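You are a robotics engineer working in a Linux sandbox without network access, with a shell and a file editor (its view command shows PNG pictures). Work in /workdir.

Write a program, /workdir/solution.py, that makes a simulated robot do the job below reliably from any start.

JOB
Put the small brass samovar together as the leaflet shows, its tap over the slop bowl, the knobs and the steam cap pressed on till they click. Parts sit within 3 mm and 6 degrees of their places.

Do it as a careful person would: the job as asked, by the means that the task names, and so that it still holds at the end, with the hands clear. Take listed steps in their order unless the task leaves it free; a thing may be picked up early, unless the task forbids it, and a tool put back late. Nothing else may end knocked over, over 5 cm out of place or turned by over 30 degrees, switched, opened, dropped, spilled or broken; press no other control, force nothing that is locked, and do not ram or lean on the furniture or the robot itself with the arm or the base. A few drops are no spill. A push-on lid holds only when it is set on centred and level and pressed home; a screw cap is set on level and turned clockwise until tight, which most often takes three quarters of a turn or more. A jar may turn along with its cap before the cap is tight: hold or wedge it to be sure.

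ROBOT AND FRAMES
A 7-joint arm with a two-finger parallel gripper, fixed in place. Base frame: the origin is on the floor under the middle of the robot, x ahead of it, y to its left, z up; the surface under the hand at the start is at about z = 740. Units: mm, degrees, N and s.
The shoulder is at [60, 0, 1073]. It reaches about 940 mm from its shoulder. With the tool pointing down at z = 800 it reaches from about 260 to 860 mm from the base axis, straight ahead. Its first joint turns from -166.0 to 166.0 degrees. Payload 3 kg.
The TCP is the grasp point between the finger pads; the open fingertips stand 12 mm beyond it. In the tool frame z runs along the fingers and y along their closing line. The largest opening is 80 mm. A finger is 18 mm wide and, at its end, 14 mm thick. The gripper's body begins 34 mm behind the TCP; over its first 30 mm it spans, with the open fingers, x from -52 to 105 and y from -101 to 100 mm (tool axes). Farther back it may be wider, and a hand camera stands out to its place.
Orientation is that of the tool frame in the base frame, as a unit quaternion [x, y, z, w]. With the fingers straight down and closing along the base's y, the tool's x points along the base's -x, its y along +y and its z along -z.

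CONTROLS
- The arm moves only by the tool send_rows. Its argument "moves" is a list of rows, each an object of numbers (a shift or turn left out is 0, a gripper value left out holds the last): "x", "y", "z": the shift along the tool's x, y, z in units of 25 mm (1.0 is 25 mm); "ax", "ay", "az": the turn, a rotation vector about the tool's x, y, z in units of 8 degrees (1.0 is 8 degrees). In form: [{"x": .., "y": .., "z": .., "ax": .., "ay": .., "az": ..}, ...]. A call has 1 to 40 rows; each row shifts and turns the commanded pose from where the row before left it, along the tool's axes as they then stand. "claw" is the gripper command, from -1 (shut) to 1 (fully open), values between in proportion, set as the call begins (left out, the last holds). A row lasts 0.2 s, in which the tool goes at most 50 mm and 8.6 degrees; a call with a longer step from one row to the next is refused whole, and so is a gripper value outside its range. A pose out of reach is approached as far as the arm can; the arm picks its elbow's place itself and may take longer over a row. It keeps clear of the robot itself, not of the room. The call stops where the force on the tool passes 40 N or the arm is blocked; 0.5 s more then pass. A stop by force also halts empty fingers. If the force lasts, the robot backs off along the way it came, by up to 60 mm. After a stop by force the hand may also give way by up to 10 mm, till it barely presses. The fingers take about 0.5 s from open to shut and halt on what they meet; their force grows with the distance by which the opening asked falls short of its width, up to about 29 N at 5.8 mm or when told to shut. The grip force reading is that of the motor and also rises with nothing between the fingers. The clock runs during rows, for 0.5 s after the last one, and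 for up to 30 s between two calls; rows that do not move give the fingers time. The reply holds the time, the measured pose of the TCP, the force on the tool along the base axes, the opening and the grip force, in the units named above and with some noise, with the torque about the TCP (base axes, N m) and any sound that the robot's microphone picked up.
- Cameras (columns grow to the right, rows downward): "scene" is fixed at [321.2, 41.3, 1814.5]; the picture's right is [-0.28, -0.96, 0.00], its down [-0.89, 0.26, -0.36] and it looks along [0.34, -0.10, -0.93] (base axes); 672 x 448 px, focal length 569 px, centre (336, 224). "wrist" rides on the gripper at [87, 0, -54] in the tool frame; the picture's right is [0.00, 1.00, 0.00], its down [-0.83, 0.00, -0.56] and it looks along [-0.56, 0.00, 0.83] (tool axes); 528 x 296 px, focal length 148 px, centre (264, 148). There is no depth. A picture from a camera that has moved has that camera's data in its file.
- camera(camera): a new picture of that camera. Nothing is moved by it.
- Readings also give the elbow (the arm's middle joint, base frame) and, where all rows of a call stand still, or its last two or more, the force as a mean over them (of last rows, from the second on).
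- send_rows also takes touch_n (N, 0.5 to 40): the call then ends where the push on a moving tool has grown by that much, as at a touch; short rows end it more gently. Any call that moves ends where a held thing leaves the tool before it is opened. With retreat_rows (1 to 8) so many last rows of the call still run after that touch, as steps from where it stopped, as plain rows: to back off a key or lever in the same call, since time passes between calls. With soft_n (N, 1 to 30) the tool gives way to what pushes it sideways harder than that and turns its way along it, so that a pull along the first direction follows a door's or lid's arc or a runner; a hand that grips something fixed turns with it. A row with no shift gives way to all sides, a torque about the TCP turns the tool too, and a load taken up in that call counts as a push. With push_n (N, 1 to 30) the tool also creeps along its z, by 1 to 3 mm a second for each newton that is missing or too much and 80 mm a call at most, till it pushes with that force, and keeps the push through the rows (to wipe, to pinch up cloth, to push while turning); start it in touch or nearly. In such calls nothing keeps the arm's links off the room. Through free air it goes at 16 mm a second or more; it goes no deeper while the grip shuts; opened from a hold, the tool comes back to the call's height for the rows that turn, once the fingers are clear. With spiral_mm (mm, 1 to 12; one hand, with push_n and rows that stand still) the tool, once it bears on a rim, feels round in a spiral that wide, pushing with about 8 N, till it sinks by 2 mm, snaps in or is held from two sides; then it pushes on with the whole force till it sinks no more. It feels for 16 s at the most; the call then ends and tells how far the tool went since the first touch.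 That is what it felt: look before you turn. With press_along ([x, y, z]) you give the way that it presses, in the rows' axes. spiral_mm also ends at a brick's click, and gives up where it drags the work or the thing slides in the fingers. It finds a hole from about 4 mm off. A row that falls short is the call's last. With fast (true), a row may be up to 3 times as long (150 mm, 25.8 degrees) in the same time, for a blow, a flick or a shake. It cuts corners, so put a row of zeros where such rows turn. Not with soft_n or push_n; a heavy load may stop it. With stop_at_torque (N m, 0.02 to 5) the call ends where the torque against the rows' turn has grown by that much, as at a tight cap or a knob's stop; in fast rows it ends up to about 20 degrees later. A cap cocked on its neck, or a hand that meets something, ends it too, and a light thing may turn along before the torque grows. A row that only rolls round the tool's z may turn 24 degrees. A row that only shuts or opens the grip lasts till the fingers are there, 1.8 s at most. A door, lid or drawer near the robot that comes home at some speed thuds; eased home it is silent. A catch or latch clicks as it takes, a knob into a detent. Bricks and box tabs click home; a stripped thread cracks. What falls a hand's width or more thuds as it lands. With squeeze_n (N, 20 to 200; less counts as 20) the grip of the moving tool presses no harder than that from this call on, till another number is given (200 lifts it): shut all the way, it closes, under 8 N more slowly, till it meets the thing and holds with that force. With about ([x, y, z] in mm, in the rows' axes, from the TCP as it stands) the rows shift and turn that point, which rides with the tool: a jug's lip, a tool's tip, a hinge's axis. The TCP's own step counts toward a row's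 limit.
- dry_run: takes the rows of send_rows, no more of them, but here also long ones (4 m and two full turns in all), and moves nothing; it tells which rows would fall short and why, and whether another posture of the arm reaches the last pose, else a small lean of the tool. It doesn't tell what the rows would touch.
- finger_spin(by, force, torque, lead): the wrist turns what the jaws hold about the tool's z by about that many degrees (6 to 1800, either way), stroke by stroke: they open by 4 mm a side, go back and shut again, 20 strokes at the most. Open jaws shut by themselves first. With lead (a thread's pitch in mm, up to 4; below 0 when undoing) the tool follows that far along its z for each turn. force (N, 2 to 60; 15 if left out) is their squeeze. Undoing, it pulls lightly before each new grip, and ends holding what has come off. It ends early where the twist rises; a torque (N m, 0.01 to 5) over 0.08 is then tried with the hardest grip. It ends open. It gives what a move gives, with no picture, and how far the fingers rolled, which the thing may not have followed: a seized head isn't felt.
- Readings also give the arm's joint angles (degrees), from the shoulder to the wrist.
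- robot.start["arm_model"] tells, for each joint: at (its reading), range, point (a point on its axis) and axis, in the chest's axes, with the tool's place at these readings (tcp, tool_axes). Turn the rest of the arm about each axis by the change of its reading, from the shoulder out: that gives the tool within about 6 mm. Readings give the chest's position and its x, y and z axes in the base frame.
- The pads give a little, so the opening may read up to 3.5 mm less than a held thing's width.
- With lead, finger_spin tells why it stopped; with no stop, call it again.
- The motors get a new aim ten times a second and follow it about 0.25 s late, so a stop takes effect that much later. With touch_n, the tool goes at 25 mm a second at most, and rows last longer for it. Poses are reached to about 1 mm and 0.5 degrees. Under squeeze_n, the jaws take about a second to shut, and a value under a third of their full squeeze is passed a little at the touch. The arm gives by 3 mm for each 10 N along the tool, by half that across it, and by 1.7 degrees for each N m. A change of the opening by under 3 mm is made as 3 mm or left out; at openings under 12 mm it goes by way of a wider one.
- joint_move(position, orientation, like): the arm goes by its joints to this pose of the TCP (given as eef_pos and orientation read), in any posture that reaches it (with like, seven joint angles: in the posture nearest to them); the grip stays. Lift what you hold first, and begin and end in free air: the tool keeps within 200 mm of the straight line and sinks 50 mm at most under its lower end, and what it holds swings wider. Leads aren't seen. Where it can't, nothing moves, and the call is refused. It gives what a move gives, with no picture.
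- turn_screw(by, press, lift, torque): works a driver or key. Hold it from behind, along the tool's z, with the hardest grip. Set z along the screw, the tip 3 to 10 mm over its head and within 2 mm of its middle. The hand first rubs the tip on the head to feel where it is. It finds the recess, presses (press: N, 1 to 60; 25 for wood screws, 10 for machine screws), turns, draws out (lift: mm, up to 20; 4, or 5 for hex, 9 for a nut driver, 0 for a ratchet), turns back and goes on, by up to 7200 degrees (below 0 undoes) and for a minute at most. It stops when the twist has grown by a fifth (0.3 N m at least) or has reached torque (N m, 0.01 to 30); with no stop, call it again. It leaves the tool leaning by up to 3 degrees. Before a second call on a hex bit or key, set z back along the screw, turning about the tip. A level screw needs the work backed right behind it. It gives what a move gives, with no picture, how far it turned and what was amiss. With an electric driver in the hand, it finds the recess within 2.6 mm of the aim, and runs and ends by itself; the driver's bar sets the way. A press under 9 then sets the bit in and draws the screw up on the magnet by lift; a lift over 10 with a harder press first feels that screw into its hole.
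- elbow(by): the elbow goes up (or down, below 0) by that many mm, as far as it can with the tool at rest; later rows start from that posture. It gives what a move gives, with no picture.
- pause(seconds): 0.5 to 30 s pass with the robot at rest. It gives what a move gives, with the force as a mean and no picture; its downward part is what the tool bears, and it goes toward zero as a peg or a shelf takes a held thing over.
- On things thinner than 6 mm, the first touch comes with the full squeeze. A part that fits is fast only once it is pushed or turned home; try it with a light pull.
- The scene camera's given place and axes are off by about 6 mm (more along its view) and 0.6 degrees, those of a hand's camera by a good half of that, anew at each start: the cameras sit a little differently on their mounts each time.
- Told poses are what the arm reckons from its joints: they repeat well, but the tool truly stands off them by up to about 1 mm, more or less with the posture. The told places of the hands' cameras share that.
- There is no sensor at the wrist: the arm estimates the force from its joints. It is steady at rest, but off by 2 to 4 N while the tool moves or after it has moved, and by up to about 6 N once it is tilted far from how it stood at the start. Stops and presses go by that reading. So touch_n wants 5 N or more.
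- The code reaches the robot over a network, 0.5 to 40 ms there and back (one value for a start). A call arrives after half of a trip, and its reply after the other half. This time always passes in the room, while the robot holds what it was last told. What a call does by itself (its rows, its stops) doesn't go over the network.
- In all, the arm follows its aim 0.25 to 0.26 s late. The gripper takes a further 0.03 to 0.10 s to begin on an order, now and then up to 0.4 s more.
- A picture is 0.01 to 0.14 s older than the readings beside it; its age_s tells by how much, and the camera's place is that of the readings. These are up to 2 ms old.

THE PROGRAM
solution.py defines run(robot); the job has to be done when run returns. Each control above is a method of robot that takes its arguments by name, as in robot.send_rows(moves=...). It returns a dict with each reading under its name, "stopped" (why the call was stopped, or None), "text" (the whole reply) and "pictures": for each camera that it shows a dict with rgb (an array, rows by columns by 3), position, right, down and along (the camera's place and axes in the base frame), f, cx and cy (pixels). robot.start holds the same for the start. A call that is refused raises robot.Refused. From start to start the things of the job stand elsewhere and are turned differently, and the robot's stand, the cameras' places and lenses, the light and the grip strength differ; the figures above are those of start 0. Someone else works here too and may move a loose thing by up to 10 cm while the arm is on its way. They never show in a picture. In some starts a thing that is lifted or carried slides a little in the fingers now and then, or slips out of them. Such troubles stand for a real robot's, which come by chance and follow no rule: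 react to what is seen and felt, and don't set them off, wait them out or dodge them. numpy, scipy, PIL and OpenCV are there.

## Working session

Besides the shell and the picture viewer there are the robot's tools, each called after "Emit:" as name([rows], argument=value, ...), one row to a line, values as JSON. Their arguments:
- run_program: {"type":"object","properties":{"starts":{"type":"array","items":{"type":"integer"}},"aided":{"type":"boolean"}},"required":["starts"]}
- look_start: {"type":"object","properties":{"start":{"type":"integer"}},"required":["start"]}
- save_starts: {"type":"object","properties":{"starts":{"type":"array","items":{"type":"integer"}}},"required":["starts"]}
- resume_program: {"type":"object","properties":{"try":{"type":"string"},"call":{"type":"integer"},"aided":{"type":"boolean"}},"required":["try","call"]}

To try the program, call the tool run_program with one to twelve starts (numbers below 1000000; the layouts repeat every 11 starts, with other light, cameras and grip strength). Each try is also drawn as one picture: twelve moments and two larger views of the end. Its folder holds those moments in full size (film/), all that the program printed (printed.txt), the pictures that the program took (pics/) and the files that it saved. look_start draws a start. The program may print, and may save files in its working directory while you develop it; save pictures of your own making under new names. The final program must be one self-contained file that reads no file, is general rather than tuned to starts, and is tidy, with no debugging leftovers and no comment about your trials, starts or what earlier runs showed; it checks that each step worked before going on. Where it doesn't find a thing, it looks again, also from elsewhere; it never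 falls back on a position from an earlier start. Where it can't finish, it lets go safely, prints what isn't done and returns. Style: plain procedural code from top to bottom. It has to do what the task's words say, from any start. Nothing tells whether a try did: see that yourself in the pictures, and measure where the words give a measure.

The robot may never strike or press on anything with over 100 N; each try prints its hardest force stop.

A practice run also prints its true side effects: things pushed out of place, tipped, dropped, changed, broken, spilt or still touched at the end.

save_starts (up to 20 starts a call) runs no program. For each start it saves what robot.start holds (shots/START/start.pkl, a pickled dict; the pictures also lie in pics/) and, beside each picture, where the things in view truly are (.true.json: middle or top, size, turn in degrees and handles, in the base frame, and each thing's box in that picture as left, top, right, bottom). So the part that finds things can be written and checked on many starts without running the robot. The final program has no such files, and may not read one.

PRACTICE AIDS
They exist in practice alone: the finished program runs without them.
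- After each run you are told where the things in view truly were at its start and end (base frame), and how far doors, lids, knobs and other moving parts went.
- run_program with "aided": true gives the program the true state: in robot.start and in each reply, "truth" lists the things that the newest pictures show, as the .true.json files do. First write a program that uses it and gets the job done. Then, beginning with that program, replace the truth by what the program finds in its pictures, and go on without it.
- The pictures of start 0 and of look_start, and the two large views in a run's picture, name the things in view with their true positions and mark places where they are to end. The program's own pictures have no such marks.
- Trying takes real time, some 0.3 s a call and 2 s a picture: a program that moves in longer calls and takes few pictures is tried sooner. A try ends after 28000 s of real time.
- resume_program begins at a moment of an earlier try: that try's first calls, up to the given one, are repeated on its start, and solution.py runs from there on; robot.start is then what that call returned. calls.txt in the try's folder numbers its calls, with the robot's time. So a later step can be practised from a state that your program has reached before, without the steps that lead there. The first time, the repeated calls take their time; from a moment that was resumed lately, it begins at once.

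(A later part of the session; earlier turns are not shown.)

```bash
cd /workdir; cat src/b_models.py src/c_vision.py src/d_fit.py
```

```text
# ---------------------------------------------------------------- the parts
# A part's frame has its origin under its axis and z up; in the finished samovar its x points to the back.

TABLE = 740.0
BOWL_RING = (-104.1, 0.0)
TAP = (-84.0, 0.0)
PINS = ((0.0, 40.7), (0.0, -40.7))
VENT = (40.7, 0.0)


def solid(colour, profile, origin=(0, 0, 0), axis=(0, 0, 1), arc=(0, 360), square=False):
    """A solid of revolution from its section, a list of (radius, height) running anticlockwise."""
    section = np.array(profile, float)
    frame = np.eye(4)
    frame[:3, :3] = Rotation.align_vectors([axis], [(0, 0, 1)])[0].as_matrix()
    frame[:3, 3] = origin
    filled = np.zeros((int(section[:, 1].max() * 4) + 8, int(section[:, 0].max() * 4) + 8), np.uint8)
    past_axis = np.where(section[:, :1] > 0, section, section - (2, 0))
    cv2.fillPoly(filled, [np.round((past_axis * 4 + (0, 3)) * 16).astype(np.int32)], 1, shift=4)
    filled = cv2.erode(filled, np.ones((5, 5), np.uint8)).astype(bool)
    return {"colour": colour, "section": section, "frame": frame, "filled": filled, "arc": arc, "square": square}


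def rod(colour, start, end, radius):
    axis = np.subtract(end, start)
    length = np.linalg.norm(axis)
    return solid(colour, [(0, 0), (radius, 0), (radius, length), (0, length)], start, axis / length)


def bent_rod(colour, points, radius):
    return [rod(colour, a, b, radius) for a, b in zip(points, points[1:])]


MODELS = {
    "stand": [
        solid("brass", [(0, 0), (69.7, 0), (71.5, 6.1), (66, 4.5), (0, 4.5)], arc=(-141, 141)),
        solid("brass", [(0, 0), (45.2, 0), (46.2, 7.7), (24.8, 16), (23.3, 26.8), (18.7, 25), (18.5, 16),
                        (0, 16)]),
        solid("brass", [(0, 0), (39.2, 0), (40.3, 6.1), (36, 4.5), (0, 4.5)], (*BOWL_RING, 0), arc=(90, 270)),
        solid("brass", [(21, 1), (24, 1), (23.4, 7.8), (20.9, 7.8)], (*BOWL_RING, 0)),
        rod("brass", (-58, 42, 5), (-102, 40, 5), 1.3), rod("brass", (-58, -42, 5), (-102, -40, 5), 1.3)],
    "slop bowl": [solid("brass", [(0, 0), (19.6, 0), (20.5, 7), (29.1, 25), (29.6, 27), (25.7, 27), (17.2, 4), (0, 4)])],
    "ash cup": [solid("dark", [(0, 0), (17, 0), (18, 1.5), (18, 22), (15, 22), (15, 3), (0, 3)])],
    "collar": [solid("brass", [(24.6, 0), (29.5, 0), (28.6, 5), (28.6, 42), (29.6, 42), (30.2, 44), (25.4, 44),
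                               (25.5, 29), (20, 29), (20, 26), (24.5, 24)])],
    "grate": [solid("dark", [(0, 0), (24.3, 0), (24.3, 4), (6, 4), (6, 21), (4, 23), (0, 23)])],
    "body": [
        solid("brass", [(16, 0), (24.7, 0), (24.7, 9.5), (33, 12), (42, 17), (49.4, 23.8), (54.3, 34), (56.4, 45),
                        (57.2, 56), (57, 68), (56.6, 79), (54.2, 92), (55.2, 96), (51, 96), (50.4, 80), (53.5, 56),
                        (52, 40), (48, 29), (41, 21), (32, 16), (23, 14), (22, 23), (20, 23), (20, 12), (15.5, 12)]),
        solid("brass", [(0, 16), (9, 21), (10.3, 47.2), (6.8, 47.2), (6, 26), (0, 26)], (*TAP, 0)),
        rod("brass", (-50, 0, 30), (-78, 0, 30), 5),
        *bent_rod("brass", [(-92, 0, 30), (-101, 0, 29.5), (-104.5, 0, 24), (-104.5, 0, 9.5)], 4),
        rod("dark", (-23, 78, 84), (23, 78, 84), 5.8), rod("dark", (-23, -78, 84), (23, -78, 84), 5.8)],
    "tube": [solid("copper", [(15.7, 0), (18.7, 0), (18.7, 137), (15.7, 137)])],
    "key": [
        solid("brass", [(0, 0), (4.3, 0), (5.5, 2), (5.5, 20), (9, 20), (9, 23), (5, 25), (0, 25)]),
        rod("brass", (-3, 0, 38.2), (3, 0, 38.2), 13.6)],
    "key block": [solid("wood", [(0, 0), (39, 0), (39, 26), (0, 26)], square=True)],
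    "ring": [solid("brass", [(47.5, 0), (49.7, 1), (49.7, 7), (55.9, 7.2), (56.4, 8.6), (53.3, 9.8), (54.4, 17),
                             (49.1, 16.2), (49.8, 9.6), (46.9, 8.9)])],
    "lid": [
        solid("brass", [(45, 0), (48.7, 1), (48.7, 7), (55.3, 7), (54.6, 8.7), (52.2, 12), (28, 12.8), (23.6, 14.6),
                        (24, 26.2), (19.1, 26.2), (19.8, 7), (45, 7)]),
        rod("brass", (*PINS[0], 10), (*PINS[0], 21), 2.8), rod("brass", (*PINS[1], 10), (*PINS[1], 21), 2.8),
        solid("brass", [(2, 10), (3.6, 10), (3.6, 19), (2, 19)], (*VENT, 0))],
    "knob": [solid("dark", [(3.7, 0), (7.8, 0), (7, 4.5), (8.9, 12), (8.7, 16), (6.5, 22), (0, 22), (0, 12), (3.7, 12)])],
    "steam cap": [solid("brass", [(5, 0), (7.8, 0), (7.8, 13.2), (4.5, 16.3), (0, 17.5), (0, 11), (5, 11)])],
    "crown": [solid("brass", [(20, 0), (22.9, 0), (22.8, 19.5), (29.4, 25.7), (30.2, 40), (26.8, 40), (26.3, 29.4),
                              (19.3, 29.4)])],
    "teapot": [
        solid("white", [(0, 0), (24.5, 0), (24.5, 10), (31, 16), (35.3, 22), (36.6, 28), (35.2, 34), (32.4, 41), (26, 46),
                        (23.5, 47.5), (23.7, 56), (20, 56), (19.5, 46), (32, 30), (22, 12), (0, 12)]),
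        *bent_rod("white", [(0, 32, 22.3), (0, 44.7, 27.3), (0, 50.2, 43.5), (0, 57.5, 51.4)], 4),
        *bent_rod("white", [(0, -31, 41.5), (0, -49, 43.6), (0, -56.3, 37), (0, -56.5, 29.5), (0, -51.5, 23.5),
                            (0, -32, 20.5)], 4)],
    "sieve": [solid("white", [(0, 0), (15, 0), (17.2, 4), (18.5, 29), (22.8, 29), (23.3, 40), (17.5, 40), (15, 4), (0, 4)])],
    "china lid": [
        solid("white", [(0, 0), (15.5, 0), (16.5, 2), (16.5, 7), (23.1, 7), (23.6, 9), (17, 13), (6, 14.5), (0, 14.5)]),
        solid("red", [(0, 12), (5.5, 12), (7, 19), (7, 25), (4, 28), (0, 28)])],
}

MODELS["second knob"] = MODELS["knob"]
ROUND = [name for name in MODELS if name not in ("stand", "body", "key", "key block", "lid", "teapot")]

# Straight edges of one finger and of the palm in the hand's frame, with y counted from the finger's pad.
GRIPPER_EDGES = np.array([
    [(-9, 14.5, -6), (-9, 14.5, 5)], [(-9, 9, -6), (-9, 9.2, 5)], [(-9, 0, -9.25), (-9, 6, -9.35)],
    [(-9, 17.2, 7.7), (-9, 25.3, 20)], [(-9, 26.5, 25), (-9, 26.4, 30)], [(9, 1.6, 5), (9, 6, 5.1)],
    [(-7, 7.3, 6.3), (7, 7.2, 6.45)], [(9, 9.3, 8.6), (9, 14.3, 17.8)], [(-13.9, -35, 34.2), (-13.9, 40, 34.1)]])


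def surface(name, spacing=1.5):
    """Points all over a part's surface."""
    points = []
    for piece in MODELS[name]:
        section, (start, end) = piece["section"], np.radians(piece["arc"])
        for a, b in zip(section, np.roll(section, -1, axis=0)):
            for r, z in np.linspace(a, b, int(np.linalg.norm(b - a) / spacing) + 1, endpoint=False):
                turn = np.linspace(start, end, int(r * (end - start) / spacing) + 2)
                if piece["square"]:
                    r = r / np.sqrt(2) / np.maximum(abs(np.cos(turn)), abs(np.sin(turn)))
                circle = np.column_stack([r * np.cos(turn), r * np.sin(turn), z + 0 * turn])
                points.append(circle @ piece["frame"][:3, :3].T + piece["frame"][:3, 3])
    if name == "stand":
        points.append(np.mgrid[-104:-56:spacing, -39:40:spacing, 4:5].reshape(3, -1).T)
    return np.vstack(points).astype(np.float32)


SURFACES = {name: surface(name) for name in MODELS}
EXTENTS = {name: np.linalg.norm(points, axis=1).max() for name, points in SURFACES.items()}


# ---------------------------------------------------------------- poses and pictures

def pose(position=(0, 0, 0), yaw=0.0, pitch=0.0):
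    """A pose turned by yaw about z and then leaning by pitch, so that its -z points forward along its x."""
    matrix = np.eye(4)
    matrix[:3, :3] = Rotation.from_euler("ZY", [yaw, -pitch], degrees=True).as_matrix()
    matrix[:3, 3] = position
    return matrix


def twist(step):
    """The small motion given by three shifts and a rotation vector."""
    matrix = np.eye(4)
    matrix[:3, :3] = Rotation.from_rotvec(step[3:], degrees=True).as_matrix()
    matrix[:3, 3] = step[:3]
    return matrix


def raised(matrix, height):
    return pose((0, 0, height)) @ matrix


def at_height(matrix, height):
    return raised(matrix, height - matrix[2, 3])


def inverse(matrix):
    return np.linalg.inv(matrix)


def carry(matrix, points):
    return np.asarray(points, float) @ matrix[:3, :3].T + matrix[:3, 3]


def yaw_of(matrix):
    return np.degrees(np.arctan2(-matrix[0, 1], matrix[1, 1]))


def tilt_of(matrix):
    return np.degrees(np.arccos(np.clip(matrix[2, 2], -1, 1)))


def apart(first, second):
    return np.linalg.norm(first[:3, 3] - second[:3, 3])


def wrapped(angle, period=360.0):
    return (angle + period / 2) % period - period / 2


def prepare(picture, correction, hand=None, opening=0.0):
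    """A picture with its corrected camera pose and its colour gradients at twice the resolution."""
    told = np.eye(4)
    told[:3] = np.array([picture[key] for key in ("right", "down", "along", "position")]).T
    told[:3, :3] = Rotation.from_matrix(told[:3, :3]).as_matrix()
    rgb = np.asarray(picture["rgb"], np.float32) / 255
    gain = np.clip(0.36 / np.median(rgb[..., 1]), 0.7, 2.0)
    rough = np.log(cv2.GaussianBlur(rgb, (0, 0), 0.6) * gain + 0.12)
    channels = np.dstack([rough.mean(axis=2), 2.5 * (rough[..., 0] - rough[..., 1]), 1.6 * (rough[..., 2] - rough[..., 1])])
    fine = cv2.resize(channels.astype(np.float32), None, fx=2, fy=2, interpolation=cv2.INTER_CUBIC)
    gx, gy = cv2.Scharr(fine, -1, 1, 0, scale=1 / 16), cv2.Scharr(fine, -1, 0, 1, scale=1 / 16)
    tensor = np.dstack([(gx * gx - gy * gy).sum(axis=2), 2 * (gx * gy).sum(axis=2)])
    return {"told": told, "camera": told @ correction, "f": picture["f"], "rgb": rgb, "tensor": tensor,
            "centre": np.array([picture["cx"], picture["cy"]]) - 0.5, "hand": hand, "opening": opening}


def project(view, points):
    local = carry(inverse(view["camera"]), points)
    return view["centre"] + view["f"] * local[..., :2] / np.maximum(local[..., 2:], 1.0)


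def onto_plane(view, pixels, height):
    """Where the rays through these pixels meet a level plane."""
    flat = (np.asarray(pixels, float) - view["centre"]) / view["f"]
    rays = np.concatenate([flat, np.ones_like(flat[..., :1])], axis=-1) @ view["camera"][:3, :3].T
    eye = view["camera"][:3, 3]
    return eye + rays * (height - eye[2]) / np.minimum(rays[..., 2:], -1e-3)


def in_frame(view, pixels, margin=3):
    size = np.array(view["rgb"].shape[1::-1])
    return ((pixels > margin) & (pixels < size - 1 - margin)).all(axis=-1)


def sample(image, pixels):
    """Interpolated image values at an array of pixel positions of shape (rows, columns, 2)."""
    return cv2.remap(image, pixels.astype(np.float32), None, cv2.INTER_LINEAR)


def edge_strength(view, pixels, normals):
    """The colour change per pixel across the given normals, less the change along them."""
    tensor = sample(view["tensor"], pixels * 2 + 0.5)
    nx, ny = normals[..., 0], normals[..., 1]
    return np.sqrt(np.maximum(tensor[..., 0] * (nx * nx - ny * ny) + tensor[..., 1] * 2 * nx * ny, 0))


# ---------------------------------------------------------------- what a model shows to a camera

def solid_edges(piece, eye, spacing):
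    """Points along a solid's creases and outlines as seen from eye, with their tangents and outline flags."""
    section = piece["section"]
    eye = carry(inverse(piece["frame"]), eye)
    reach, bearing = np.hypot(eye[0], eye[1]), np.arctan2(eye[1], eye[0])
    sides = np.roll(section, -1, axis=0) - section
    lengths = np.linalg.norm(sides, axis=1)
    normals = np.stack([sides[:, 1], -sides[:, 0]], axis=1) / lengths[:, None]
    start, end = np.radians(piece["arc"])
    rows = []
    for i, (r, z) in enumerate(section):
        if r > 0:
            count = int(np.clip(r * (end - start) / spacing, 12, 120))
            a = start + (np.arange(count) + 0.5) * (end - start) / count
            facing = [n[0] * (reach * np.cos(a - bearing) - r) + n[1] * (eye[2] - z) > 0 for n in normals[[i - 1, i]]]
            outline = facing[0] != facing[1]
            keep = outline | (facing[0] & (normals[i - 1] @ normals[i] < 0.8))
            rows.append(np.stack([r * np.cos(a), r * np.sin(a), z + 0 * a, -np.sin(a), np.cos(a), 0 * a, outline], 1)[keep])
        along = normals[i, 0] * reach
        offset = normals[i, 0] * r + normals[i, 1] * (z - eye[2])
        if abs(offset) < abs(along) and r + section[(i + 1) % len(section), 0] > 0 and end - start > 6:
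            count = max(1, round(lengths[i] / spacing))
            rr, zz = (section[i] + sides[i] * ((np.arange(count) + 0.5) / count)[:, None]).T
            dr, dz = sides[i] / lengths[i]
            for a in bearing + np.arccos(offset / along) * np.array([-1, 1]):
                rest = np.tile([dr * np.cos(a), dr * np.sin(a), dz, 1], (count, 1))
                rows.append(np.column_stack([rr * np.cos(a), rr * np.sin(a), zz, rest]))
    rows = np.vstack(rows)
    return carry(piece["frame"], rows[:, :3]), rows[:, 3:6] @ piece["frame"][:3, :3].T, rows[:, 6] > 0


def hidden(view, points, things):
    """Which points the given (name, pose) pairs or the gripper hide from the camera."""
    rays = view["camera"][:3, 3] - points
    distances = np.linalg.norm(rays, axis=1, keepdims=True)
    rays = rays / distances
    covered = np.zeros(len(points), bool)
    for name, where in things:
        offsets = where[:3, 3] - points
        along = np.maximum((offsets * rays).sum(axis=1), 0)
        if not len(points) or ((offsets ** 2).sum(axis=1) - along ** 2).min() > EXTENTS[name] ** 2:
            continue
        for piece in MODELS[name]:
            into = inverse(where @ piece["frame"])
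            origins, directions = carry(into, points), rays @ into[:3, :3].T
            radius, height = piece["section"].max(axis=0)
            middle = (np.array([0, 0, height / 2]) - origins)
            nearest = (middle * directions).sum(axis=1)
            half = np.sqrt(np.maximum(radius ** 2 + height ** 2 / 4 - (middle ** 2).sum(axis=1) + nearest ** 2, 0))
            test = np.flatnonzero((half > 0) & (nearest + half > 0) & ~covered)
            first, last = np.maximum(nearest - half, 0.3)[test, None], (nearest + half)[test, None]
            steps = first + (last - first) * np.linspace(0, 1, int(np.hypot(2 * radius, height) / 1.5) + 4)
            x, y, z = (origins[test, k, None] + steps * directions[test, k, None] for k in range(3))
            rows = np.clip(z * 4 + 3.5, 0, piece["filled"].shape[0] - 1).astype(int)
            columns = np.minimum(np.hypot(x, y) * 4 + 0.5, piece["filled"].shape[1] - 1).astype(int)
            covered[test] = piece["filled"][rows, columns].any(axis=1)
    if view["hand"] is not None:
        into = inverse(view["hand"])
        eye, ends = carry(into, view["camera"][:3, 3]), carry(into, points)
        for plane in (-10.0, -5.0, 0.0, 5.0, 10.0):
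            share = (plane - eye[0]) / np.where(abs(ends[:, 0] - eye[0]) > 1e-6, ends[:, 0] - eye[0], 1e-6)
            _, y, z = (eye + share[:, None] * (ends - eye)).T
            beyond = abs(y) - view["opening"] / 2
            flare = np.clip((z - 5) * 0.68, 0, 12.5)
            finger = (z > -10.5) & (beyond > np.minimum(flare, 3) - 1.0) & (beyond < 15.5 + flare)
            covered |= (share > 0) & (share < 1.03) & (finger | ((z > 31) & (abs(y) < 105)))
    return covered


def visible_edges(view, name, where, others=(), first=0):
    """A model's edge points that the camera sees: points and tangents in its own frame, and outline flags."""
    eye = view["camera"][:3, 3]
    spacing = 1.5 * np.linalg.norm(eye - where[:3, 3]) / view["f"]
    found = [solid_edges(piece, carry(inverse(where), eye), spacing) for piece in MODELS[name][first:]]
    points, tangents, outline = (np.concatenate(column) for column in zip(*found))
    placed = carry(where, points)
    keep = in_frame(view, project(view, placed))
    keep[keep] = ~hidden(view, placed[keep], [(name, where), *others])
    return points[keep], tangents[keep], outline[keep]


def pixels_and_normals(view, where, points, tangents):
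    pixels = project(view, carry(where, points))
    along = project(view, carry(where, points + 0.1 * tangents)) - pixels
    along /= np.linalg.norm(along, axis=1, keepdims=True) + 1e-9
    return pixels, along[:, ::-1] * (1, -1)


def nearest_edges(view, pixels, normals, reach):
    """How far along its normal the nearest picture edge lies from each pixel, and that edge's strength."""
    offsets = np.arange(-int(reach * 4) - 1, int(reach * 4) + 2) / 4
    profile = edge_strength(view, pixels[:, None] + offsets[:, None] * normals[:, None], normals[:, None])
    before, middle, after = profile[:, :-2], profile[:, 1:-1], profile[:, 2:]
    merit = ((middle > before) & (middle >= after)) * np.sqrt(middle) * np.exp(-(offsets[1:-1] / reach) ** 2 * 1.5)
    rows, best = np.arange(len(pixels)), merit.argmax(axis=1)
    a, b, c = before[rows, best], middle[rows, best], after[rows, best]
    shift = offsets[best + 1] + 0.125 * (a - c) / np.minimum(a - 2 * b + c, -1e-9)
    found = merit[rows, best] > 0
    return np.where(found, shift, 0), np.where(found, b, 0)


def clarity(strength):
    """An edge's strength on a scale from 0 (grain) to 1 (plain to see)."""
    return strength ** 2 / (strength ** 2 + 0.05 ** 2)

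# ---------------------------------------------------------------- fitting a model to pictures

def edge_scores(view, poses, points, tangents):
    """How well the edge points match the picture for each of many poses that lie close together."""
    _, normals = pixels_and_normals(view, poses[len(poses) // 2], points, tangents)
    pixels = project(view, np.einsum("kij,nj->kni", poses[:, :3, :3], points) + poses[:, None, :3, 3])
    return np.sqrt(np.minimum(edge_strength(view, pixels, normals), 0.25)).mean(axis=1)


def search(views, things, span, pivot, others=()):
    """The motion of things, as one piece, that best lays their edges onto the pictures, out of a grid of motions.
    The span is how far it goes each way: three shifts along the pivot's axes and three turns about them."""
    seen = [(view, where, *visible_edges(view, name, where, [*things[:k], *things[k + 1:], *others])[:2])
            for view in views for k, (name, where) in enumerate(things)]
    seen = [entry for entry in seen if len(entry[2]) >= 8]
    if not seen:
        return np.eye(4)
    pixel = min(apart(view["camera"], where) / view["f"] for view, where, _, _ in seen)
    placed = np.vstack([carry(inverse(pivot) @ where, points) for _, where, points, _ in seen])
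    levers = np.sqrt((placed ** 2).sum(axis=1).mean() - (placed ** 2).mean(axis=0))
    counts = np.array(span) * (1, 1, 1, *np.radians(levers)) / pixel / 0.7
    while np.prod(2 * np.ceil(counts) + 1) > 5000:
        counts *= 0.9
    shares = np.meshgrid(*(np.linspace(-1, 1, 2 * n + 1) if n else 0 for n in np.ceil(counts).astype(int)))
    shares = np.stack(shares, axis=-1).reshape(-1, 6)
    motions = np.tile(np.eye(4), (len(shares), 1, 1))
    motions[:, :3, :3] = Rotation.from_rotvec((shares * span)[:, 3:], degrees=True).as_matrix()
    motions[:, :3, 3] = (shares * span)[:, :3]
    motions = pivot @ motions @ inverse(pivot)
    every = len(placed) // 500 + 1
    scores = sum(len(points) * edge_scores(view, motions @ where, points[::every], tangents[::every])
                 for view, where, points, tangents in seen)
    return motions[np.argmax(scores * (1 - 0.05 * np.linalg.norm(shares, axis=1)))]


def edge_equations(view, where, points, tangents, reach):
    """Each point's distance to its picture edge, that match's weight, and the distance's slope per mm of motion."""
    pixels, normals = pixels_and_normals(view, where, points, tangents)
    shift, strength = nearest_edges(view, pixels, normals, reach)
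    local = carry(inverse(view["camera"]) @ where, points)
    slope = np.column_stack([normals, -(normals * local[:, :2]).sum(axis=1) / local[:, 2]]) * view["f"] / local[:, 2:]
    weight = clarity(strength) / (1 + (shift / (0.3 * reach)) ** 2) ** 2
    return shift, weight, slope @ view["camera"][:3, :3].T


def motion_slopes(slope, placed, frame):
    """Turn slopes per mm in the base frame into slopes per shift along, and degree about, the axes of a frame."""
    slope = slope @ frame[:3, :3]
    return np.hstack([slope, np.radians(np.cross(carry(inverse(frame), placed), slope))])


def shift_onto_edges(views, things, freedom, pivot, others=(), reach=2.5):
    """The motion that pulls things, as one piece, onto the picture edges, and the share of their edges that match.
    Freedom is how far they may well be off: three shifts along the pivot's axes and three turns about them."""
    freedom, total = np.array(freedom, float), np.zeros(6)
    motion, match = np.eye(4), 0.0
    for number, reach in enumerate(np.geomspace(reach, 1.75, 16)):
        if number in (0, 8):
            moved = [(name, motion @ where) for name, where in things]
            seen = [(view, things[k][1], *visible_edges(view, *moved[k], [*moved[:k], *moved[k + 1:], *others])[:2])
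                    for view in views for k in range(len(things))]
            seen = [entry for entry in seen if len(entry[2]) >= 8]
        if not seen:
            return motion, 0.0
        normal, right, weights = np.eye(6), -total.copy(), []
        for view, where, points, tangents in seen:
            shift, weight, slope = edge_equations(view, motion @ where, points, tangents, reach)
            rows = motion_slopes(slope, carry(motion @ where, points), pivot) * freedom
            normal += rows.T @ (rows * weight[:, None])
            right += rows.T @ (shift * weight)
            weights.append(weight)
        total += 1.5 * np.linalg.solve(normal, right)
        motion = pivot @ twist(total * freedom) @ inverse(pivot)
        match = np.concatenate(weights).mean()
    return motion, match


def refine(views, name, where, freedom, others=(), pivot=None, reach=2.5):
    """One part's pose pulled onto the picture edges, and the share of its edges that match."""
    motion, match = shift_onto_edges(views, [(name, where)], freedom, where if pivot is None else pivot, others, reach)
    return motion @ where, match


def locate(views, things, span, pivot, others=()):
    """The motion within a span that lays things onto the picture edges, and the share of their edges that match."""
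    rough = search(views, things, span, pivot, others)
    moved = [(name, rough @ where) for name, where in things]
    fine, match = shift_onto_edges(views, moved, np.minimum(span, (1, 1, 1, 2, 2, 2)), pivot, others, 2.0)
    return fine @ rough, match


def gripper_edges(opening):
    """Points along the edges of both fingers and the palm, and their tangents, in the hand's frame."""
    starts, ends = (GRIPPER_EDGES + (0, opening / 2, 0)).transpose(1, 0, 2)
    points = np.linspace(starts, ends, 10).reshape(-1, 3)
    tangents = np.tile((ends - starts) / np.linalg.norm(ends - starts, axis=1, keepdims=True), (10, 1))
    return np.vstack([points, points * (1, -1, 1)]), np.vstack([tangents, tangents * (1, -1, 1)])


def rough_mount(views):
    """The shift of the wrist camera from its told place that lays the gripper's edges onto the pictures."""
    points, tangents = gripper_edges(views[0]["opening"])
    shifts = np.mgrid[-9:9.1:0.75, -9:9.1:0.75, -14:14.1:1].reshape(3, -1).T
    scores = 0
    for view in views:
        hands = np.repeat(view["hand"][None], len(shifts), axis=0)
        hands[:, :3, 3] -= shifts @ view["told"][:3, :3].T
        scores = scores + edge_scores({**view, "camera": view["told"]}, hands, points[::2], tangents[::2])
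    return pose(shifts[scores.argmax()])


def fit_mount(views, mount, things=()):
    """The wrist camera's offset from its told place, from the gripper's edges and those of things on the table."""
    names, poses = [name for name, _ in things], [where for _, where in things]
    freedom = np.array([4, 4, 4, 0.4, 0.4, 0.4] + [5, 5, 3] * len(things))
    seen = [(view, None, *gripper_edges(view["opening"])) for view in views]
    seen += [(view, k, *visible_edges(view, name, where, things[:k] + things[k + 1:])[:2])
             for view in views for k, (name, where) in enumerate(things)]
    for reach in np.geomspace(3.5, 1.75, 30):
        normal, right = np.eye(len(freedom)), np.zeros(len(freedom))
        right[3:6] = -Rotation.from_matrix(mount[:3, :3]).as_rotvec(degrees=True) / freedom[3:6]
        for view, k, points, tangents in seen:
            if len(points) < 8:
                continue
            view["camera"] = view["told"] @ mount
            where = view["hand"] if k is None else poses[k]
            shift, weight, slope = edge_equations(view, where, points, tangents, reach)
            rows = np.zeros((len(points), len(freedom)))
            rows[:, :6] = -motion_slopes(slope, carry(where, points), view["camera"])
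            if k is not None:
                rows[:, 6 + 3 * k:9 + 3 * k] = motion_slopes(slope, carry(where, points), where)[:, [0, 1, 5]]
                rows[:, 8 + 3 * k] *= names[k] not in ROUND
                weight = weight * 0.3
            rows *= freedom
            normal += rows.T @ (rows * weight[:, None])
            right += rows.T @ (shift * weight)
        step = 1.5 * np.linalg.solve(normal, right) * freedom
        mount = mount @ twist(step[:6])
        poses = [where @ pose((x, y, 0), turn) for where, (x, y, turn) in zip(poses, step[6:].reshape(-1, 3))]
    for view in views:
        view["camera"] = view["told"] @ mount
    return mount
```

```bash
cd /workdir; cat src/e_find.py; cat dev.py; cat t38.py; ./tc.sh '*031_start21' 40 66 | cut -c1-260
```

```text
# ---------------------------------------------------------------- finding parts on the table

WORK_AREA = np.array([(300, -600), (945, 600)])


def ramp(values, low, high):
    return np.clip((values - low) / (high - low), 0, 1)


def tints(rgb):
    """Each pixel's redness, blueness and brightness, on scales on which a shadow changes the last alone."""
    logs = np.log(cv2.GaussianBlur(rgb, (0, 0), 0.7) + 0.02)
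    return np.dstack([logs[..., 0] - logs[..., 1], logs[..., 2] - logs[..., 1], logs[..., 1]])


def table_tint(view):
    pixels = tints(view["rgb"]).reshape(-1, 3)
    greenest = np.median(pixels[pixels[:, 0] < np.percentile(pixels[:, 0], 40)], axis=0)
    return np.median(pixels[(abs(pixels - greenest)[:, :2] < 0.08).all(axis=1)], axis=0)


def add_colours(view, table):
    """Add to a view how much each pixel looks like any thing and like each material, and which pixels count."""
    red, blue, light = (tints(view["rgb"]) - table).transpose(2, 0, 1)
    thing = np.maximum(ramp(np.hypot(red, 0.7 * blue), 0.08, 0.18), ramp(-light, 0.9, 1.3))
    view.update(thing=thing, brass=thing * ramp(-blue - 0.35 * red, 0.0, 0.12), copper=ramp(red + 0.4 * blue, 0.25, 0.4),
                dark=thing * ramp(-light, 0.3, 0.6) * ramp(blue, -0.3, -0.15),
                white=thing * ramp(blue, -0.05, 0.03) * ramp(light, -0.8, -0.1))
    view["wood"] = view["copper"]
    ground = onto_plane(view, np.dstack(np.indices(thing.shape)[::-1]), TABLE)
    gripper = hidden(view, ground.reshape(-1, 3), []).reshape(thing.shape)
    view["clear"] = ~grown(gripper, 2)
    view["work"] = ((ground[..., :2] > WORK_AREA[0]) & (ground[..., :2] < WORK_AREA[1])).all(axis=2)
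    view["pale"] = thing * ramp(light, -0.6, -0.2)
    view["plain"] = view["work"] | (np.maximum(view["brass"], view["copper"]) > 0.6)


def widened(image, radius):
    return cv2.dilate(image, cv2.getStructuringElement(cv2.MORPH_ELLIPSE, (2 * int(radius) + 1,) * 2))


def grown(mask, radius):
    return widened(mask.astype(np.uint8), radius) > 0


def silhouette(view, name, where):
    """The pixels that a part covers, and the share of the part that is inside the picture."""
    pixel = np.linalg.norm(view["camera"][:3, 3] - where[:3, 3]) / view["f"]
    pixels = project(view, carry(where, SURFACES[name][::int(np.clip(pixel ** 2 / 1.5, 1, 3))]))
    inside = in_frame(view, pixels, 0)
    mask = np.zeros(view["rgb"].shape[:2], np.uint8)
    columns, rows = np.round(pixels[inside]).astype(int).T
    mask[rows, columns] = 1
    return cv2.morphologyEx(mask, cv2.MORPH_CLOSE, np.ones((3 if pixel > 0.9 else 5,) * 2)) > 0, inside.mean()


def unexplained(view, things):
    """The pixels that neither the gripper nor any of the known things accounts for.
    What is dark or white in front of the samovar's brass counts as something else."""
    free = view["clear"].copy()
    odd = grown(cv2.blur(view["dark"] + view["white"] * (view["brass"] < 0.1), (3, 3)) > 0.7, 2)
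    for name, where in things:
        covered = grown(silhouette(view, name, where)[0], 2)
        if name in ("stand", *built) and MODELS[name][0]["colour"] == "brass":
            covered &= ~odd
        free &= ~covered
    return free


def overlap(view, free, name, where):
    """How well a part's silhouette matches the picture in shape and colour, and how much of it could be judged."""
    mask, inside = silhouette(view, name, where)
    free = free & view["plain"]
    seen = mask & free
    if seen.sum() < 12:
        return 0.0, 0.0
    around = grown(mask, int(np.clip(np.sqrt(mask.sum()) / 4, 2, 8))) & ~mask & free
    shape = view["thing"][seen].sum() / (seen.sum() + view["thing"][around].sum())
    colour = min(1.0, view[MODELS[name][0]["colour"]][seen].mean() / 0.4)
    return shape * colour, inside * seen.sum() / mask.sum()


def middle_of(name, where):
    """A level frame at the middle of a part."""
    return pose(carry(where, SURFACES[name].mean(axis=0)))


def resting(name, tilt, turn=0.0, roll=0.0):
    """The pose of a part that lies on the table at the origin, tilted so far from upright."""
    tilted = pose(yaw=turn, pitch=tilt) @ pose(yaw=roll)
    return raised(tilted, TABLE - carry(tilted, SURFACES[name])[:, 2].min())


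def lowest_points(points, leans):
    """The height of the lowest of the points for each of these leans of their frame."""
    return (points[:, [0, 2]] @ np.array([np.sin(np.radians(leans)), np.cos(np.radians(leans))])).min(axis=0)


def tipped_stances(name, step):
    """The ways in which a part may lie after a fall: at each tilt at which its middle is lowest, turned in steps."""
    stances, tilts = [], np.arange(10, 183, 2)
    for roll in range(0, 360, step if name in ("teapot", "body") else 360):
        heights = -lowest_points(carry(pose(yaw=roll), SURFACES[name] - SURFACES[name].mean(axis=0)), tilts)
        for tilt in tilts[1:-1][(heights[1:-1] < heights[:-2]) & (heights[1:-1] <= heights[2:])]:
            stances += [resting(name, tilt, turn, roll) for turn in range(0, 360, step if tilt < 180 else 360)]
    return [where for where in stances if name != "tube" or tilt_of(where) < 175]


def slide_onto(view, free, name, where, pixel):
    """Shift a part over the table, or over the samovar's lid, to where it best covers the patch round a pixel."""
    if "lid" in built and apart(pose(onto_plane(view, pixel, world["lid"][2, 3] + 20)), raised(world["lid"], 20)) < 56:
        where = raised(where, world["lid"][2, 3] + 12.5 - TABLE)
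    middle = middle_of(name, where)[:3, 3]
    where = pose(onto_plane(view, pixel, middle[2]) - middle) @ where
    evidence = ((view["thing"] - 0.5) * (free & view["plain"])).astype(np.float32)
    for _ in range(2):
        mask = silhouette(view, name, where)[0]
        if not mask.any():
            break
        x, y, width, height = cv2.boundingRect(mask.astype(np.uint8))
        span = int(max(width, height) / 3) + 2
        window = np.pad(evidence, span)[y:y + height + 2 * span, x:x + width + 2 * span]
        fit = cv2.matchTemplate(window, mask[y:y + height, x:x + width].astype(np.float32), cv2.TM_CCORR)
        middle = middle_of(name, where)[:3, 3]
        target = project(view, middle) + cv2.minMaxLoc(cv2.GaussianBlur(fit, (3, 3), 0))[3] - span
        where = pose(onto_plane(view, target, middle[2]) - middle) @ where
    return where


def patches(view, free):
    """The middle and the pixels of each unexplained patch in a view."""
    marked = (view["thing"] > 0.5) & free & view["work"]
    count, labels, sizes, middles = cv2.connectedComponentsWithStats(marked.astype(np.uint8))
    return [(middles[k], labels == k) for k in range(1, count) if sizes[k, cv2.CC_STAT_AREA] >= 16]


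def best_turn(views, name, where, others=(), turns=range(0, 360, 6), riders=()):
    """Turn a part about its axis to where the edges of its tap, spout, pins or bow match the pictures best,
    and those of the riders, which are given with their poses on the part."""
    scores = []
    for turn in turns:
        turned, score = where @ pose(yaw=turn), 0.0
        things = [(name, turned), *((rider, turned @ place) for rider, place in riders)]
        for view, (k, thing) in product(views, enumerate(things)):
            points, tangents, _ = visible_edges(view, *thing, [*things[:k], *things[k + 1:], *others], first=int(k == 0))
            if len(points):
                pixels, normals = pixels_and_normals(view, thing[1], points, tangents)
                shift, strength = nearest_edges(view, pixels, normals, 2.0)
                score += (np.sqrt(np.minimum(strength, 0.25)) * np.exp(-(shift / 1.5) ** 2) - 0.12).sum()
        scores.append(score)
    return where @ pose(yaw=turns[int(np.argmax(scores))])


def best_views(views, frees, name, where):
    """The numbers of up to three views that show most of a part from nearest by."""
    distances = [np.linalg.norm(view["camera"][:3, 3] - where[:3, 3]) for view in views]
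    shares = np.array([overlap(view, free, name, where)[1] for view, free in zip(views, frees)])
    return [k for k in np.argsort(-shares ** 2 / np.square(distances))[:3] if shares[k] > 0.4]


def rate(views, frees, name, where, others=()):
    """Fit a candidate to the views that show it best. Gives a score from 0 to 1 and the fitted pose."""
    best = best_views(views, frees, name, where)
    if not best:
        return 0.0, where
    edges = 0.45
    if name != "key block":
        turning = 6.0 * (name not in ROUND or 5 < tilt_of(where) < 175)
        motion, edges = locate([views[k] for k in best], [(name, where)], (7, 7, 0, 0, 0, turning), middle_of(name, where), others)
        where = motion @ where
    shapes, shares = np.array([overlap(views[k], frees[k], name, where) for k in best]).T
    return np.average(shapes, weights=shares + 1e-6) * np.sqrt(min(edges / 0.5, 1.2)), where


def shortlist(tried, merits, count, tilts):
    """The best few of these poses with their merits, and besides the best at each of the given tilts."""
    ranked = sorted(zip(merits, tried), key=lambda entry: -entry[0])
    extra = [next((entry for entry in ranked if abs(tilt_of(entry[1]) - tilt) < 1), ranked[0]) for tilt in tilts]
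    return ranked[:count] + [entry for entry in extra if entry[0] < ranked[:count][-1][0]]


def candidates(views, frees, name, stances, others=()):
    """Scored poses for a part: the best of its stances at each unexplained patch of its colour and size."""
    size = np.ptp(SURFACES[name], axis=0).max()
    spots = [(np.linalg.norm(onto_plane(view, middle, TABLE) - view["camera"][:3, 3]), k, middle, mask)
             for k, (view, free) in enumerate(zip(views, frees)) for middle, mask in patches(view, free)]
    found = []
    for distance, k, middle, mask in sorted(spots, key=lambda spot: spot[0]):
        view, free = views[k], frees[k]
        across = np.sqrt(mask.sum()) * distance / view["f"]
        if not 0.25 < across / size < 2.2 or view[MODELS[name][0]["colour"]][mask].mean() < 0.2:
            continue
        if any(score > 0.45 and mask[silhouette(view, name, where)[0]].sum() > 0.5 * mask.sum() for score, where in found):
            continue
        tried = [slide_onto(view, free, name, stance, middle) for stance in stances]
        shapes = [np.prod(np.power(overlap(view, free, name, where), (1, 0.25))) for where in tried]
        found += [rate(views, frees, name, where, others) for shape, where in shortlist(tried, shapes, 2, [0]) if shape > 0.45]
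    found.sort(key=lambda entry: -entry[0])
    if found and name in ("body", "teapot") and tilt_of(found[0][1]) < 5:
        near = [views[k] for k in best_views(views, frees, name, found[0][1])]
        found[0] = rate(views, frees, name, best_turn(near, name, found[0][1], others), others)
    return found


def guesses_at(views, name, stances, spot, others):
    """The stances that best cover the patch at a spot in close views, with one upright and one upside down."""
    frees = [unexplained(view, others) for view in views]
    spots = [(mask.sum() / (20 + np.linalg.norm(middle - project(view, spot))) ** 3, k, middle)
             for k, (view, free) in enumerate(zip(views, frees)) for middle, mask in patches(view, free)]
    if not spots:
        return []
    _, k, middle = max(spots, key=lambda entry: entry[0])
    tried = [slide_onto(views[k], frees[k], name, stance, middle) for stance in stances]
    shapes = [sum(overlap(view, free, name, where)[0] for view, free in zip(views, frees)) for where in tried]
    return [where for _, where in shortlist(tried, shapes, 12, [0, 180])]


def best_fit(views, name, guesses, others):
    """Fit each guess to close views, first as it rests and then freely. Gives the best score and its pose;
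    upside down counts as the least likely."""
    frees = [unexplained(view, others) for view in views]

    def scored(where, match):
        shapes, shares = np.array([overlap(view, free, name, where) for view, free in zip(views, frees)]).T
        return np.mean(0.7 + (shapes - 0.7) * shares) * np.sqrt(match / 0.5), where

    fits = [(0.0, np.eye(4))]
    for where in guesses:
        turning = 12 * (name not in ROUND or 5 < tilt_of(where) < 175)
        motion, match = locate(views, [(name, where)], (8, 8, 0, 0, 0, turning), middle_of(name, where), others)
        fits.append(scored(motion @ where, match))
    for _, where in sorted(fits[1:], key=lambda fit: -fit[0])[:4]:
        for reach in (9, 6, 4, 2.5):
            where, match = refine(views, name, where, (3, 3, 3, 8, 8, 8), others, middle_of(name, where), reach)
        score, where = scored(where, match)
        fits.append((score / 1.1, where))
    say('  fits', ' | '.join('%.2f %s' % (score, AXIS(where)) for score, where in sorted(fits, key=lambda fit: -fit[0])[:3]))
    return max(fits, key=lambda fit: fit[0] * (0.87 if tilt_of(fit[1]) > 170 else 1))


def upright_stances(name):
    turns = {"stand": range(0, 360, 15), "body": range(0, 360, 60), "teapot": range(0, 360, 20), "key block": range(0, 90, 10)}
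    return [resting(name, 0, turn) for turn in turns.get(name, [0])]


def find_upright(views, wanted, things, least):
    """Look for the wanted parts, standing upright. Gives those that score enough as (name, pose) pairs."""
    wanted, found = list(wanted), []
    frees = [unexplained(view, things) for view in views]
    offers = [(score, name, where) for name in sorted(set(wanted))
              for score, where in candidates(views, frees, name, upright_stances(name), things)]
    for score, name, where in sorted(offers, key=lambda offer: -offer[0]):
        if score > least and name in wanted and not any(clash((name, where), other) for other in things + found):
            wanted.remove(name)
            found.append((name, where))
    return found


def clash(first, second):
    """Whether two things would stand in the same place on the table."""
    radii = [MODELS[name][0]["section"][:, 0].max() for name, _ in (first, second)]
    return np.linalg.norm(first[1][:2, 3] - second[1][:2, 3]) < 0.7 * sum(radii)


import pickle,glob,sys,time,json,re
for _f in sorted(glob.glob('/workdir/src/[a-z]_*.py')): exec(compile(open(_f).read(),_f,'exec'))
FLIP=np.diag([-1.,1,-1,1])
def loadlog(run):
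    return pickle.load(open(glob.glob(f'/workdir/runs/{run:03d}_*')[0]+'/log.pkl','rb'))
def oldview(p,corr=np.eye(4)):
    H=np.eye(4); H[:3,:3]=Rotation.from_quat(p['quat']).as_matrix(); H[:3,3]=p['tcp']
    return prepare(p,corr,H@FLIP if p['cam']=='wrist' else None,p['width'])
def overlay(view,things,K=4,half=None,tag='',others=()):
    im=(255*np.clip(view['rgb'][:,:,::-1],0,1)**0.8).astype(np.uint8)
    im=cv2.resize(im,None,fx=K,fy=K,interpolation=cv2.INTER_CUBIC); allp=[]
    for n,T in things:
        P,t,o=visible_edges(view,n,T,[x for x in things if x[1] is not T]+list(others))
        if not len(P): continue
        px=project(view,carry(T,P)); allp.append(px)
        for q,oo in zip((px+.5)*K-.5,o): cv2.circle(im,(int(q[0]*16),int(q[1]*16)),14,(0,0,255) if oo else (255,80,0),-1,cv2.LINE_AA,4)
    if half:
        px=np.vstack(allp) if allp else view['centre'][None]; c=(px.min(0)+px.max(0))/2*K
        im=cv2.getRectSubPix(im,(2*half,2*half),(float(int(c[0])+.5),float(int(c[1])+.5)))
    if view['f']<200: im=im[::-1,::-1].copy()
    cv2.putText(im,tag,(3,14),0,.5,(0,255,255),1)
    return im
def sheet(ims,cols,out='/workdir/pics/a.png'):
    ims=list(ims)
    while len(ims)%cols: ims.append(ims[0]*0)
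    cv2.imwrite(out,np.vstack([np.hstack(ims[i:i+cols]) for i in range(0,len(ims),cols)]))
np.set_printoptions(precision=2,suppress=True,linewidth=170)
def view_of(p,corr=None):
    if 'hand' not in p: return oldview(p,np.eye(4) if corr is None else corr)
    q=dict(p); q['rgb']=cv2.imdecode(p['rgb'],1)
    if p['cam']!='wrist': return prepare(q,np.eye(4))
    return prepare(q,p['mount'] if corr is None else corr,p['hand'],p['opening'])
def load15(s):
    return pickle.load(open(f'/workdir/runs/015_start{s}/log.pkl','rb'))
NAMES={'stand':'samovar stand','slop bowl':'slop bowl','ash cup':'ash cup','collar':'draught collar','grate':'fire grate','body':'samovar body','tube':'fire tube','key':'tap key','ring':'rim ring','lid':'brass lid','crown':'samovar crown','teapot':'flowered teapot','sieve':'leaf sieve','china lid':'china lid','knob':'lid knob','steam cap':'steam cap'}
BACK={v:k for k,v in NAMES.items()}
def things_of(t):
    if not t: return []
    return t['things'] if isinstance(t,dict) else t
def tpose(t):
    n=BACK.get(t['name']); T=pose((*t['centre'][:2],t['foot_top_z'][0]),t['yaw']+90)
    return T@pose(({'stand':36.3,'body':26}.get(n,0),0,0))
def raw(p,g=.8):
    im=cv2.imdecode(p['rgb'],1)[:,:,::-1]
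    if p['cam']=='wrist': im=im[::-1,::-1]
    return np.ascontiguousarray((255*(im/255.)**g).astype(np.uint8))
from scipy.optimize import least_squares
NOM=np.array([[0,.83,.56,-86.61],[1,0,0,-.1],[0,.56,-.83,54.41],[0,0,0,1.]])
def vec(M): return np.array([*M[:3,3],*Rotation.from_matrix(M[:3,:3]).as_rotvec(degrees=True)])
def say(*a): print(*a)
def P(T): return f'{T[:3,3]} yaw {yaw_of(T):.0f} tilt {tilt_of(T):.0f}'
def ERR(*a): return ''
def AXIS(T): return f'{T[:3,3].round(1)} t{tilt_of(T):.0f} d{np.degrees(np.arctan2(T[1,2],T[0,2])):.0f}'
TRUTH={}
def restore(run,call):
    d=glob.glob(f'/workdir/runs/{run}*')[0]; L=pickle.load(open(d+'/log.pkl','rb')); room.update(pickle.load(open(d+'/room.pkl','rb')))
    k=max(i for i,p in enumerate(L) if p['call']<=call); p=L[k]
    world.clear(); world.update(p['world']); built[:]=p['built']; arm.update(hand=p['hand'],aim=p['hand'],opening=p['opening'],mount=p['mount'])
    return L,k
def cview(p):
    v=view_of(p); add_colours(v,room['tint']); return v
from dev import *
L,k=restore('031_start19',481); ims=[]
def crop(v,T,n,K,half):
    px=project(v,carry(T,SURFACES[n].mean(0)))*K
    big=cv2.resize((255*np.clip(v['rgb'][:,:,::-1],0,1)**0.7).astype(np.uint8),None,fx=K,fy=K,interpolation=cv2.INTER_CUBIC)
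    return cv2.getRectSubPix(big,(2*half,2*half),(float(px[0]),float(px[1])))[::-1,::-1].copy()
for call,xy,K in ((479,(692,108),5),(477,(692,108),5),(392,(586.3,-14.5),4),(394,(586.3,-14.5),3)):
    i=max(i for i,p in enumerate(L) if p['call']<=call); v=cview(L[i]); T=pose((*xy,780),0,180)
    T,m=refine([v],'crown',T,(1,1,0,0,0,0)); print(call,m,overlap(v,v['clear'],'crown',T))
    ims.append(np.vstack([crop(v,T,'crown',K,160),overlay(v,[('crown',T)],K,160)]))
sheet(ims,4)
 [40] install/pick_up/travel {'claw': 0.95} t 87.5 [568.9, 61.5, 835.5] F [1.1, 3.8, 1.5] w 79.6 0.0 
 [41] install/pick_up/raise_elbow elbow {'by': 150} t 88.7 [569.1, 61.6, 835.7] F [0.5, 2.0, 1.1] w 79.6 0.0 ['out of reach, approached as far as the arm can: row 1']
 [42] picture 13 install/pick_up
[42] fit slop bowl match 0.60 loose 0.66 [ 0.3 -0.1 0.2 -0.3 -0.8 0. ]
[42] sight slop bowl [568.4 60.8 740. ] yaw -0 tilt 0 match 0.60 shape 0.90 err [ 0.4 -1.2 0. ]
 [43] install/pick_up t 90.4 [568.6, 60.8, 790.8] F [2.1, 0.1, 1.3] w 79.6 0.1 
 [44] picture 14 install/pick_up
[44] fit slop bowl match 0.30 loose 0.32 [ 0.3 -0.1 0.1 -0.4 -0.9 0. ]
[44] sight slop bowl [568.4 60.8 740. ] yaw -0 tilt 0 match 0.30 shape 0.00 err [-22.6 -67.2 0. ]
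[44] plan slop bowl 180 [('0.01', '[568.4 60.8 762. ] yaw 15 tilt 0', 345, 57)]
 [45] install/pick_up/travel {'claw': 0.95} t 93.5 [568.4, 61.0, 836.4] F [-1.1, 2.7, 1.3] w 79.6 0.1 
 [46] install/pick_up/raise_elbow elbow {'by': 150} t 94.7 [568.6, 60.6, 836.1] F [0.3, 2.3, 0.4] w 79.6 0.1 ['out of reach, approached as far as the arm can: row 1']
 [47] picture 15 install/pick_up
[47] GONE ['slop bowl']
 [48] install/pick_up/find_again/search_for/look_from/travel t 97.8 [578.6, 60.6, 929.9] F [0.9, 1.6, 2.0] w 79.6 0.0 
 [49] install/pick_up/find_again/search_for/look_from/raise_elbow elbow {'by': 150} t 98.6 [578.6, 60.6, 929.9] F [0.7, 1.8, 1.9] w 79.6 0.1 ['out of reach, approached as far as the arm can:
 [50] picture 16 install/pick_up/find_again/search_for/look_from
 [51] install/pick_up/find_again/search_for/look_from/travel t 101.5 [528.3, 150.8, 929.4] F [0.6, 2.5, 2.3] w 79.6 0.1 
 [52] install/pick_up/find_again/search_for/look_from/raise_elbow elbow {'by': 150} t 102.3 [528.3, 150.8, 929.4] F [0.4, 2.7, 2.2] w 79.6 0.1 ['out of reach, approached as far as the arm ca
 [53] picture 17 install/pick_up/find_again/search_for/look_from
[53] search slop bowl [(0.93, '[590.7 128.1 740. ] t0 d0'), (0.56, '[599.7 146.1 758.2] t68 d-121'), (0.0, '[913.2 327.7 758.2] t68 d-60')]
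 [54] install/pick_up/find_again/search_for/inspect/look_round/look_from/travel t 107.6 [595.5, 108.3, 798.4] F [2.8, 3.0, 1.0] w 79.6 0.0 
 [55] install/pick_up/find_again/search_for/inspect/look_round/look_from/raise_elbow elbow {'by': 150} t 108.5 [595.4, 108.6, 798.6] F [1.3, 2.0, 0.9] w 79.6 0.1 ['out of reach, approached a
 [56] picture 18 install/pick_up/find_again/search_for/inspect/look_round/look_from
 [57] install/pick_up/find_again/search_for/inspect/look_round/look_from/travel t 112.4 [609.9, 122.2, 798.8] F [1.9, 2.8, 1.7] w 79.6 0.1 
 [58] install/pick_up/find_again/search_for/inspect/look_round/look_from/raise_elbow elbow {'by': 150} t 113.7 [609.5, 122.6, 799.0] F [1.6, 4.1, 1.9] w 79.6 0.0 ['out of reach, approached a
 [59] picture 19 install/pick_up/find_again/search_for/inspect/look_round/look_from
 [60] install/pick_up/find_again/search_for/inspect/look_round/look_from/travel t 119.8 [576.9, 142.6, 799.0] F [1.6, -0.4, 1.4] w 79.6 0.1 
 [61] install/pick_up/find_again/search_for/inspect/look_round/look_from/raise_elbow elbow {'by': 150} t 121.1 [576.5, 142.8, 798.7] F [1.2, 0.8, 2.5] w 79.6 0.1 ['out of reach, approached a
 [62] picture 20 install/pick_up/find_again/search_for/inspect/look_round/look_from
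[62] fits 1.02 [591.2 127.7 740. ] t0 d0 | 0.94 [591.2 127.8 739.9] t0 d-55 | 0.47 [581.6 141.2 756.1] t71 d-50
[62] inspect slop bowl at [590.9 128.1 753.5] 1.02 [591.2 127.7 740. ] t0 d0 [{'name': 'slop bowl', 'centre': [591.0, 128.0, 753.0], 'size': [58.0, 56.0, 27.0], 'yaw': -97.0, 'tilt': 0, 'foo
[62] plan slop bowl 265 [('0.00', '[591.2 127.7 762. ] yaw 15 tilt 0', 345, 57)]
 [63] install/pick_up/travel {'claw': 0.95} t 131.7 [591.2, 127.6, 835.6] F [0.6, 2.1, 2.4] w 79.6 0.1 
 [64] install/pick_up/raise_elbow elbow {'by': 150} t 132.8 [591.4, 127.4, 835.7] F [1.2, 3.4, 1.6] w 79.6 0.0 ['out of reach, approached as far as the arm can: row 1']
 [65] picture 21 install/pick_up
[65] fit slop bowl match 0.61 loose 0.64 [ 0.2 0.1 0.2 0.3 -0.6 0. ]
[65] sight slop bowl [591. 127.7 740. ] yaw -0 tilt 0 match 0.61 shape 0.92 err [-0. -0.3 0. ]
 [66] install/pick_up t 134.5 [591.0, 127.2, 790.6] F [-0.1, 2.2, 2.4] w 79.6 0.1 
```

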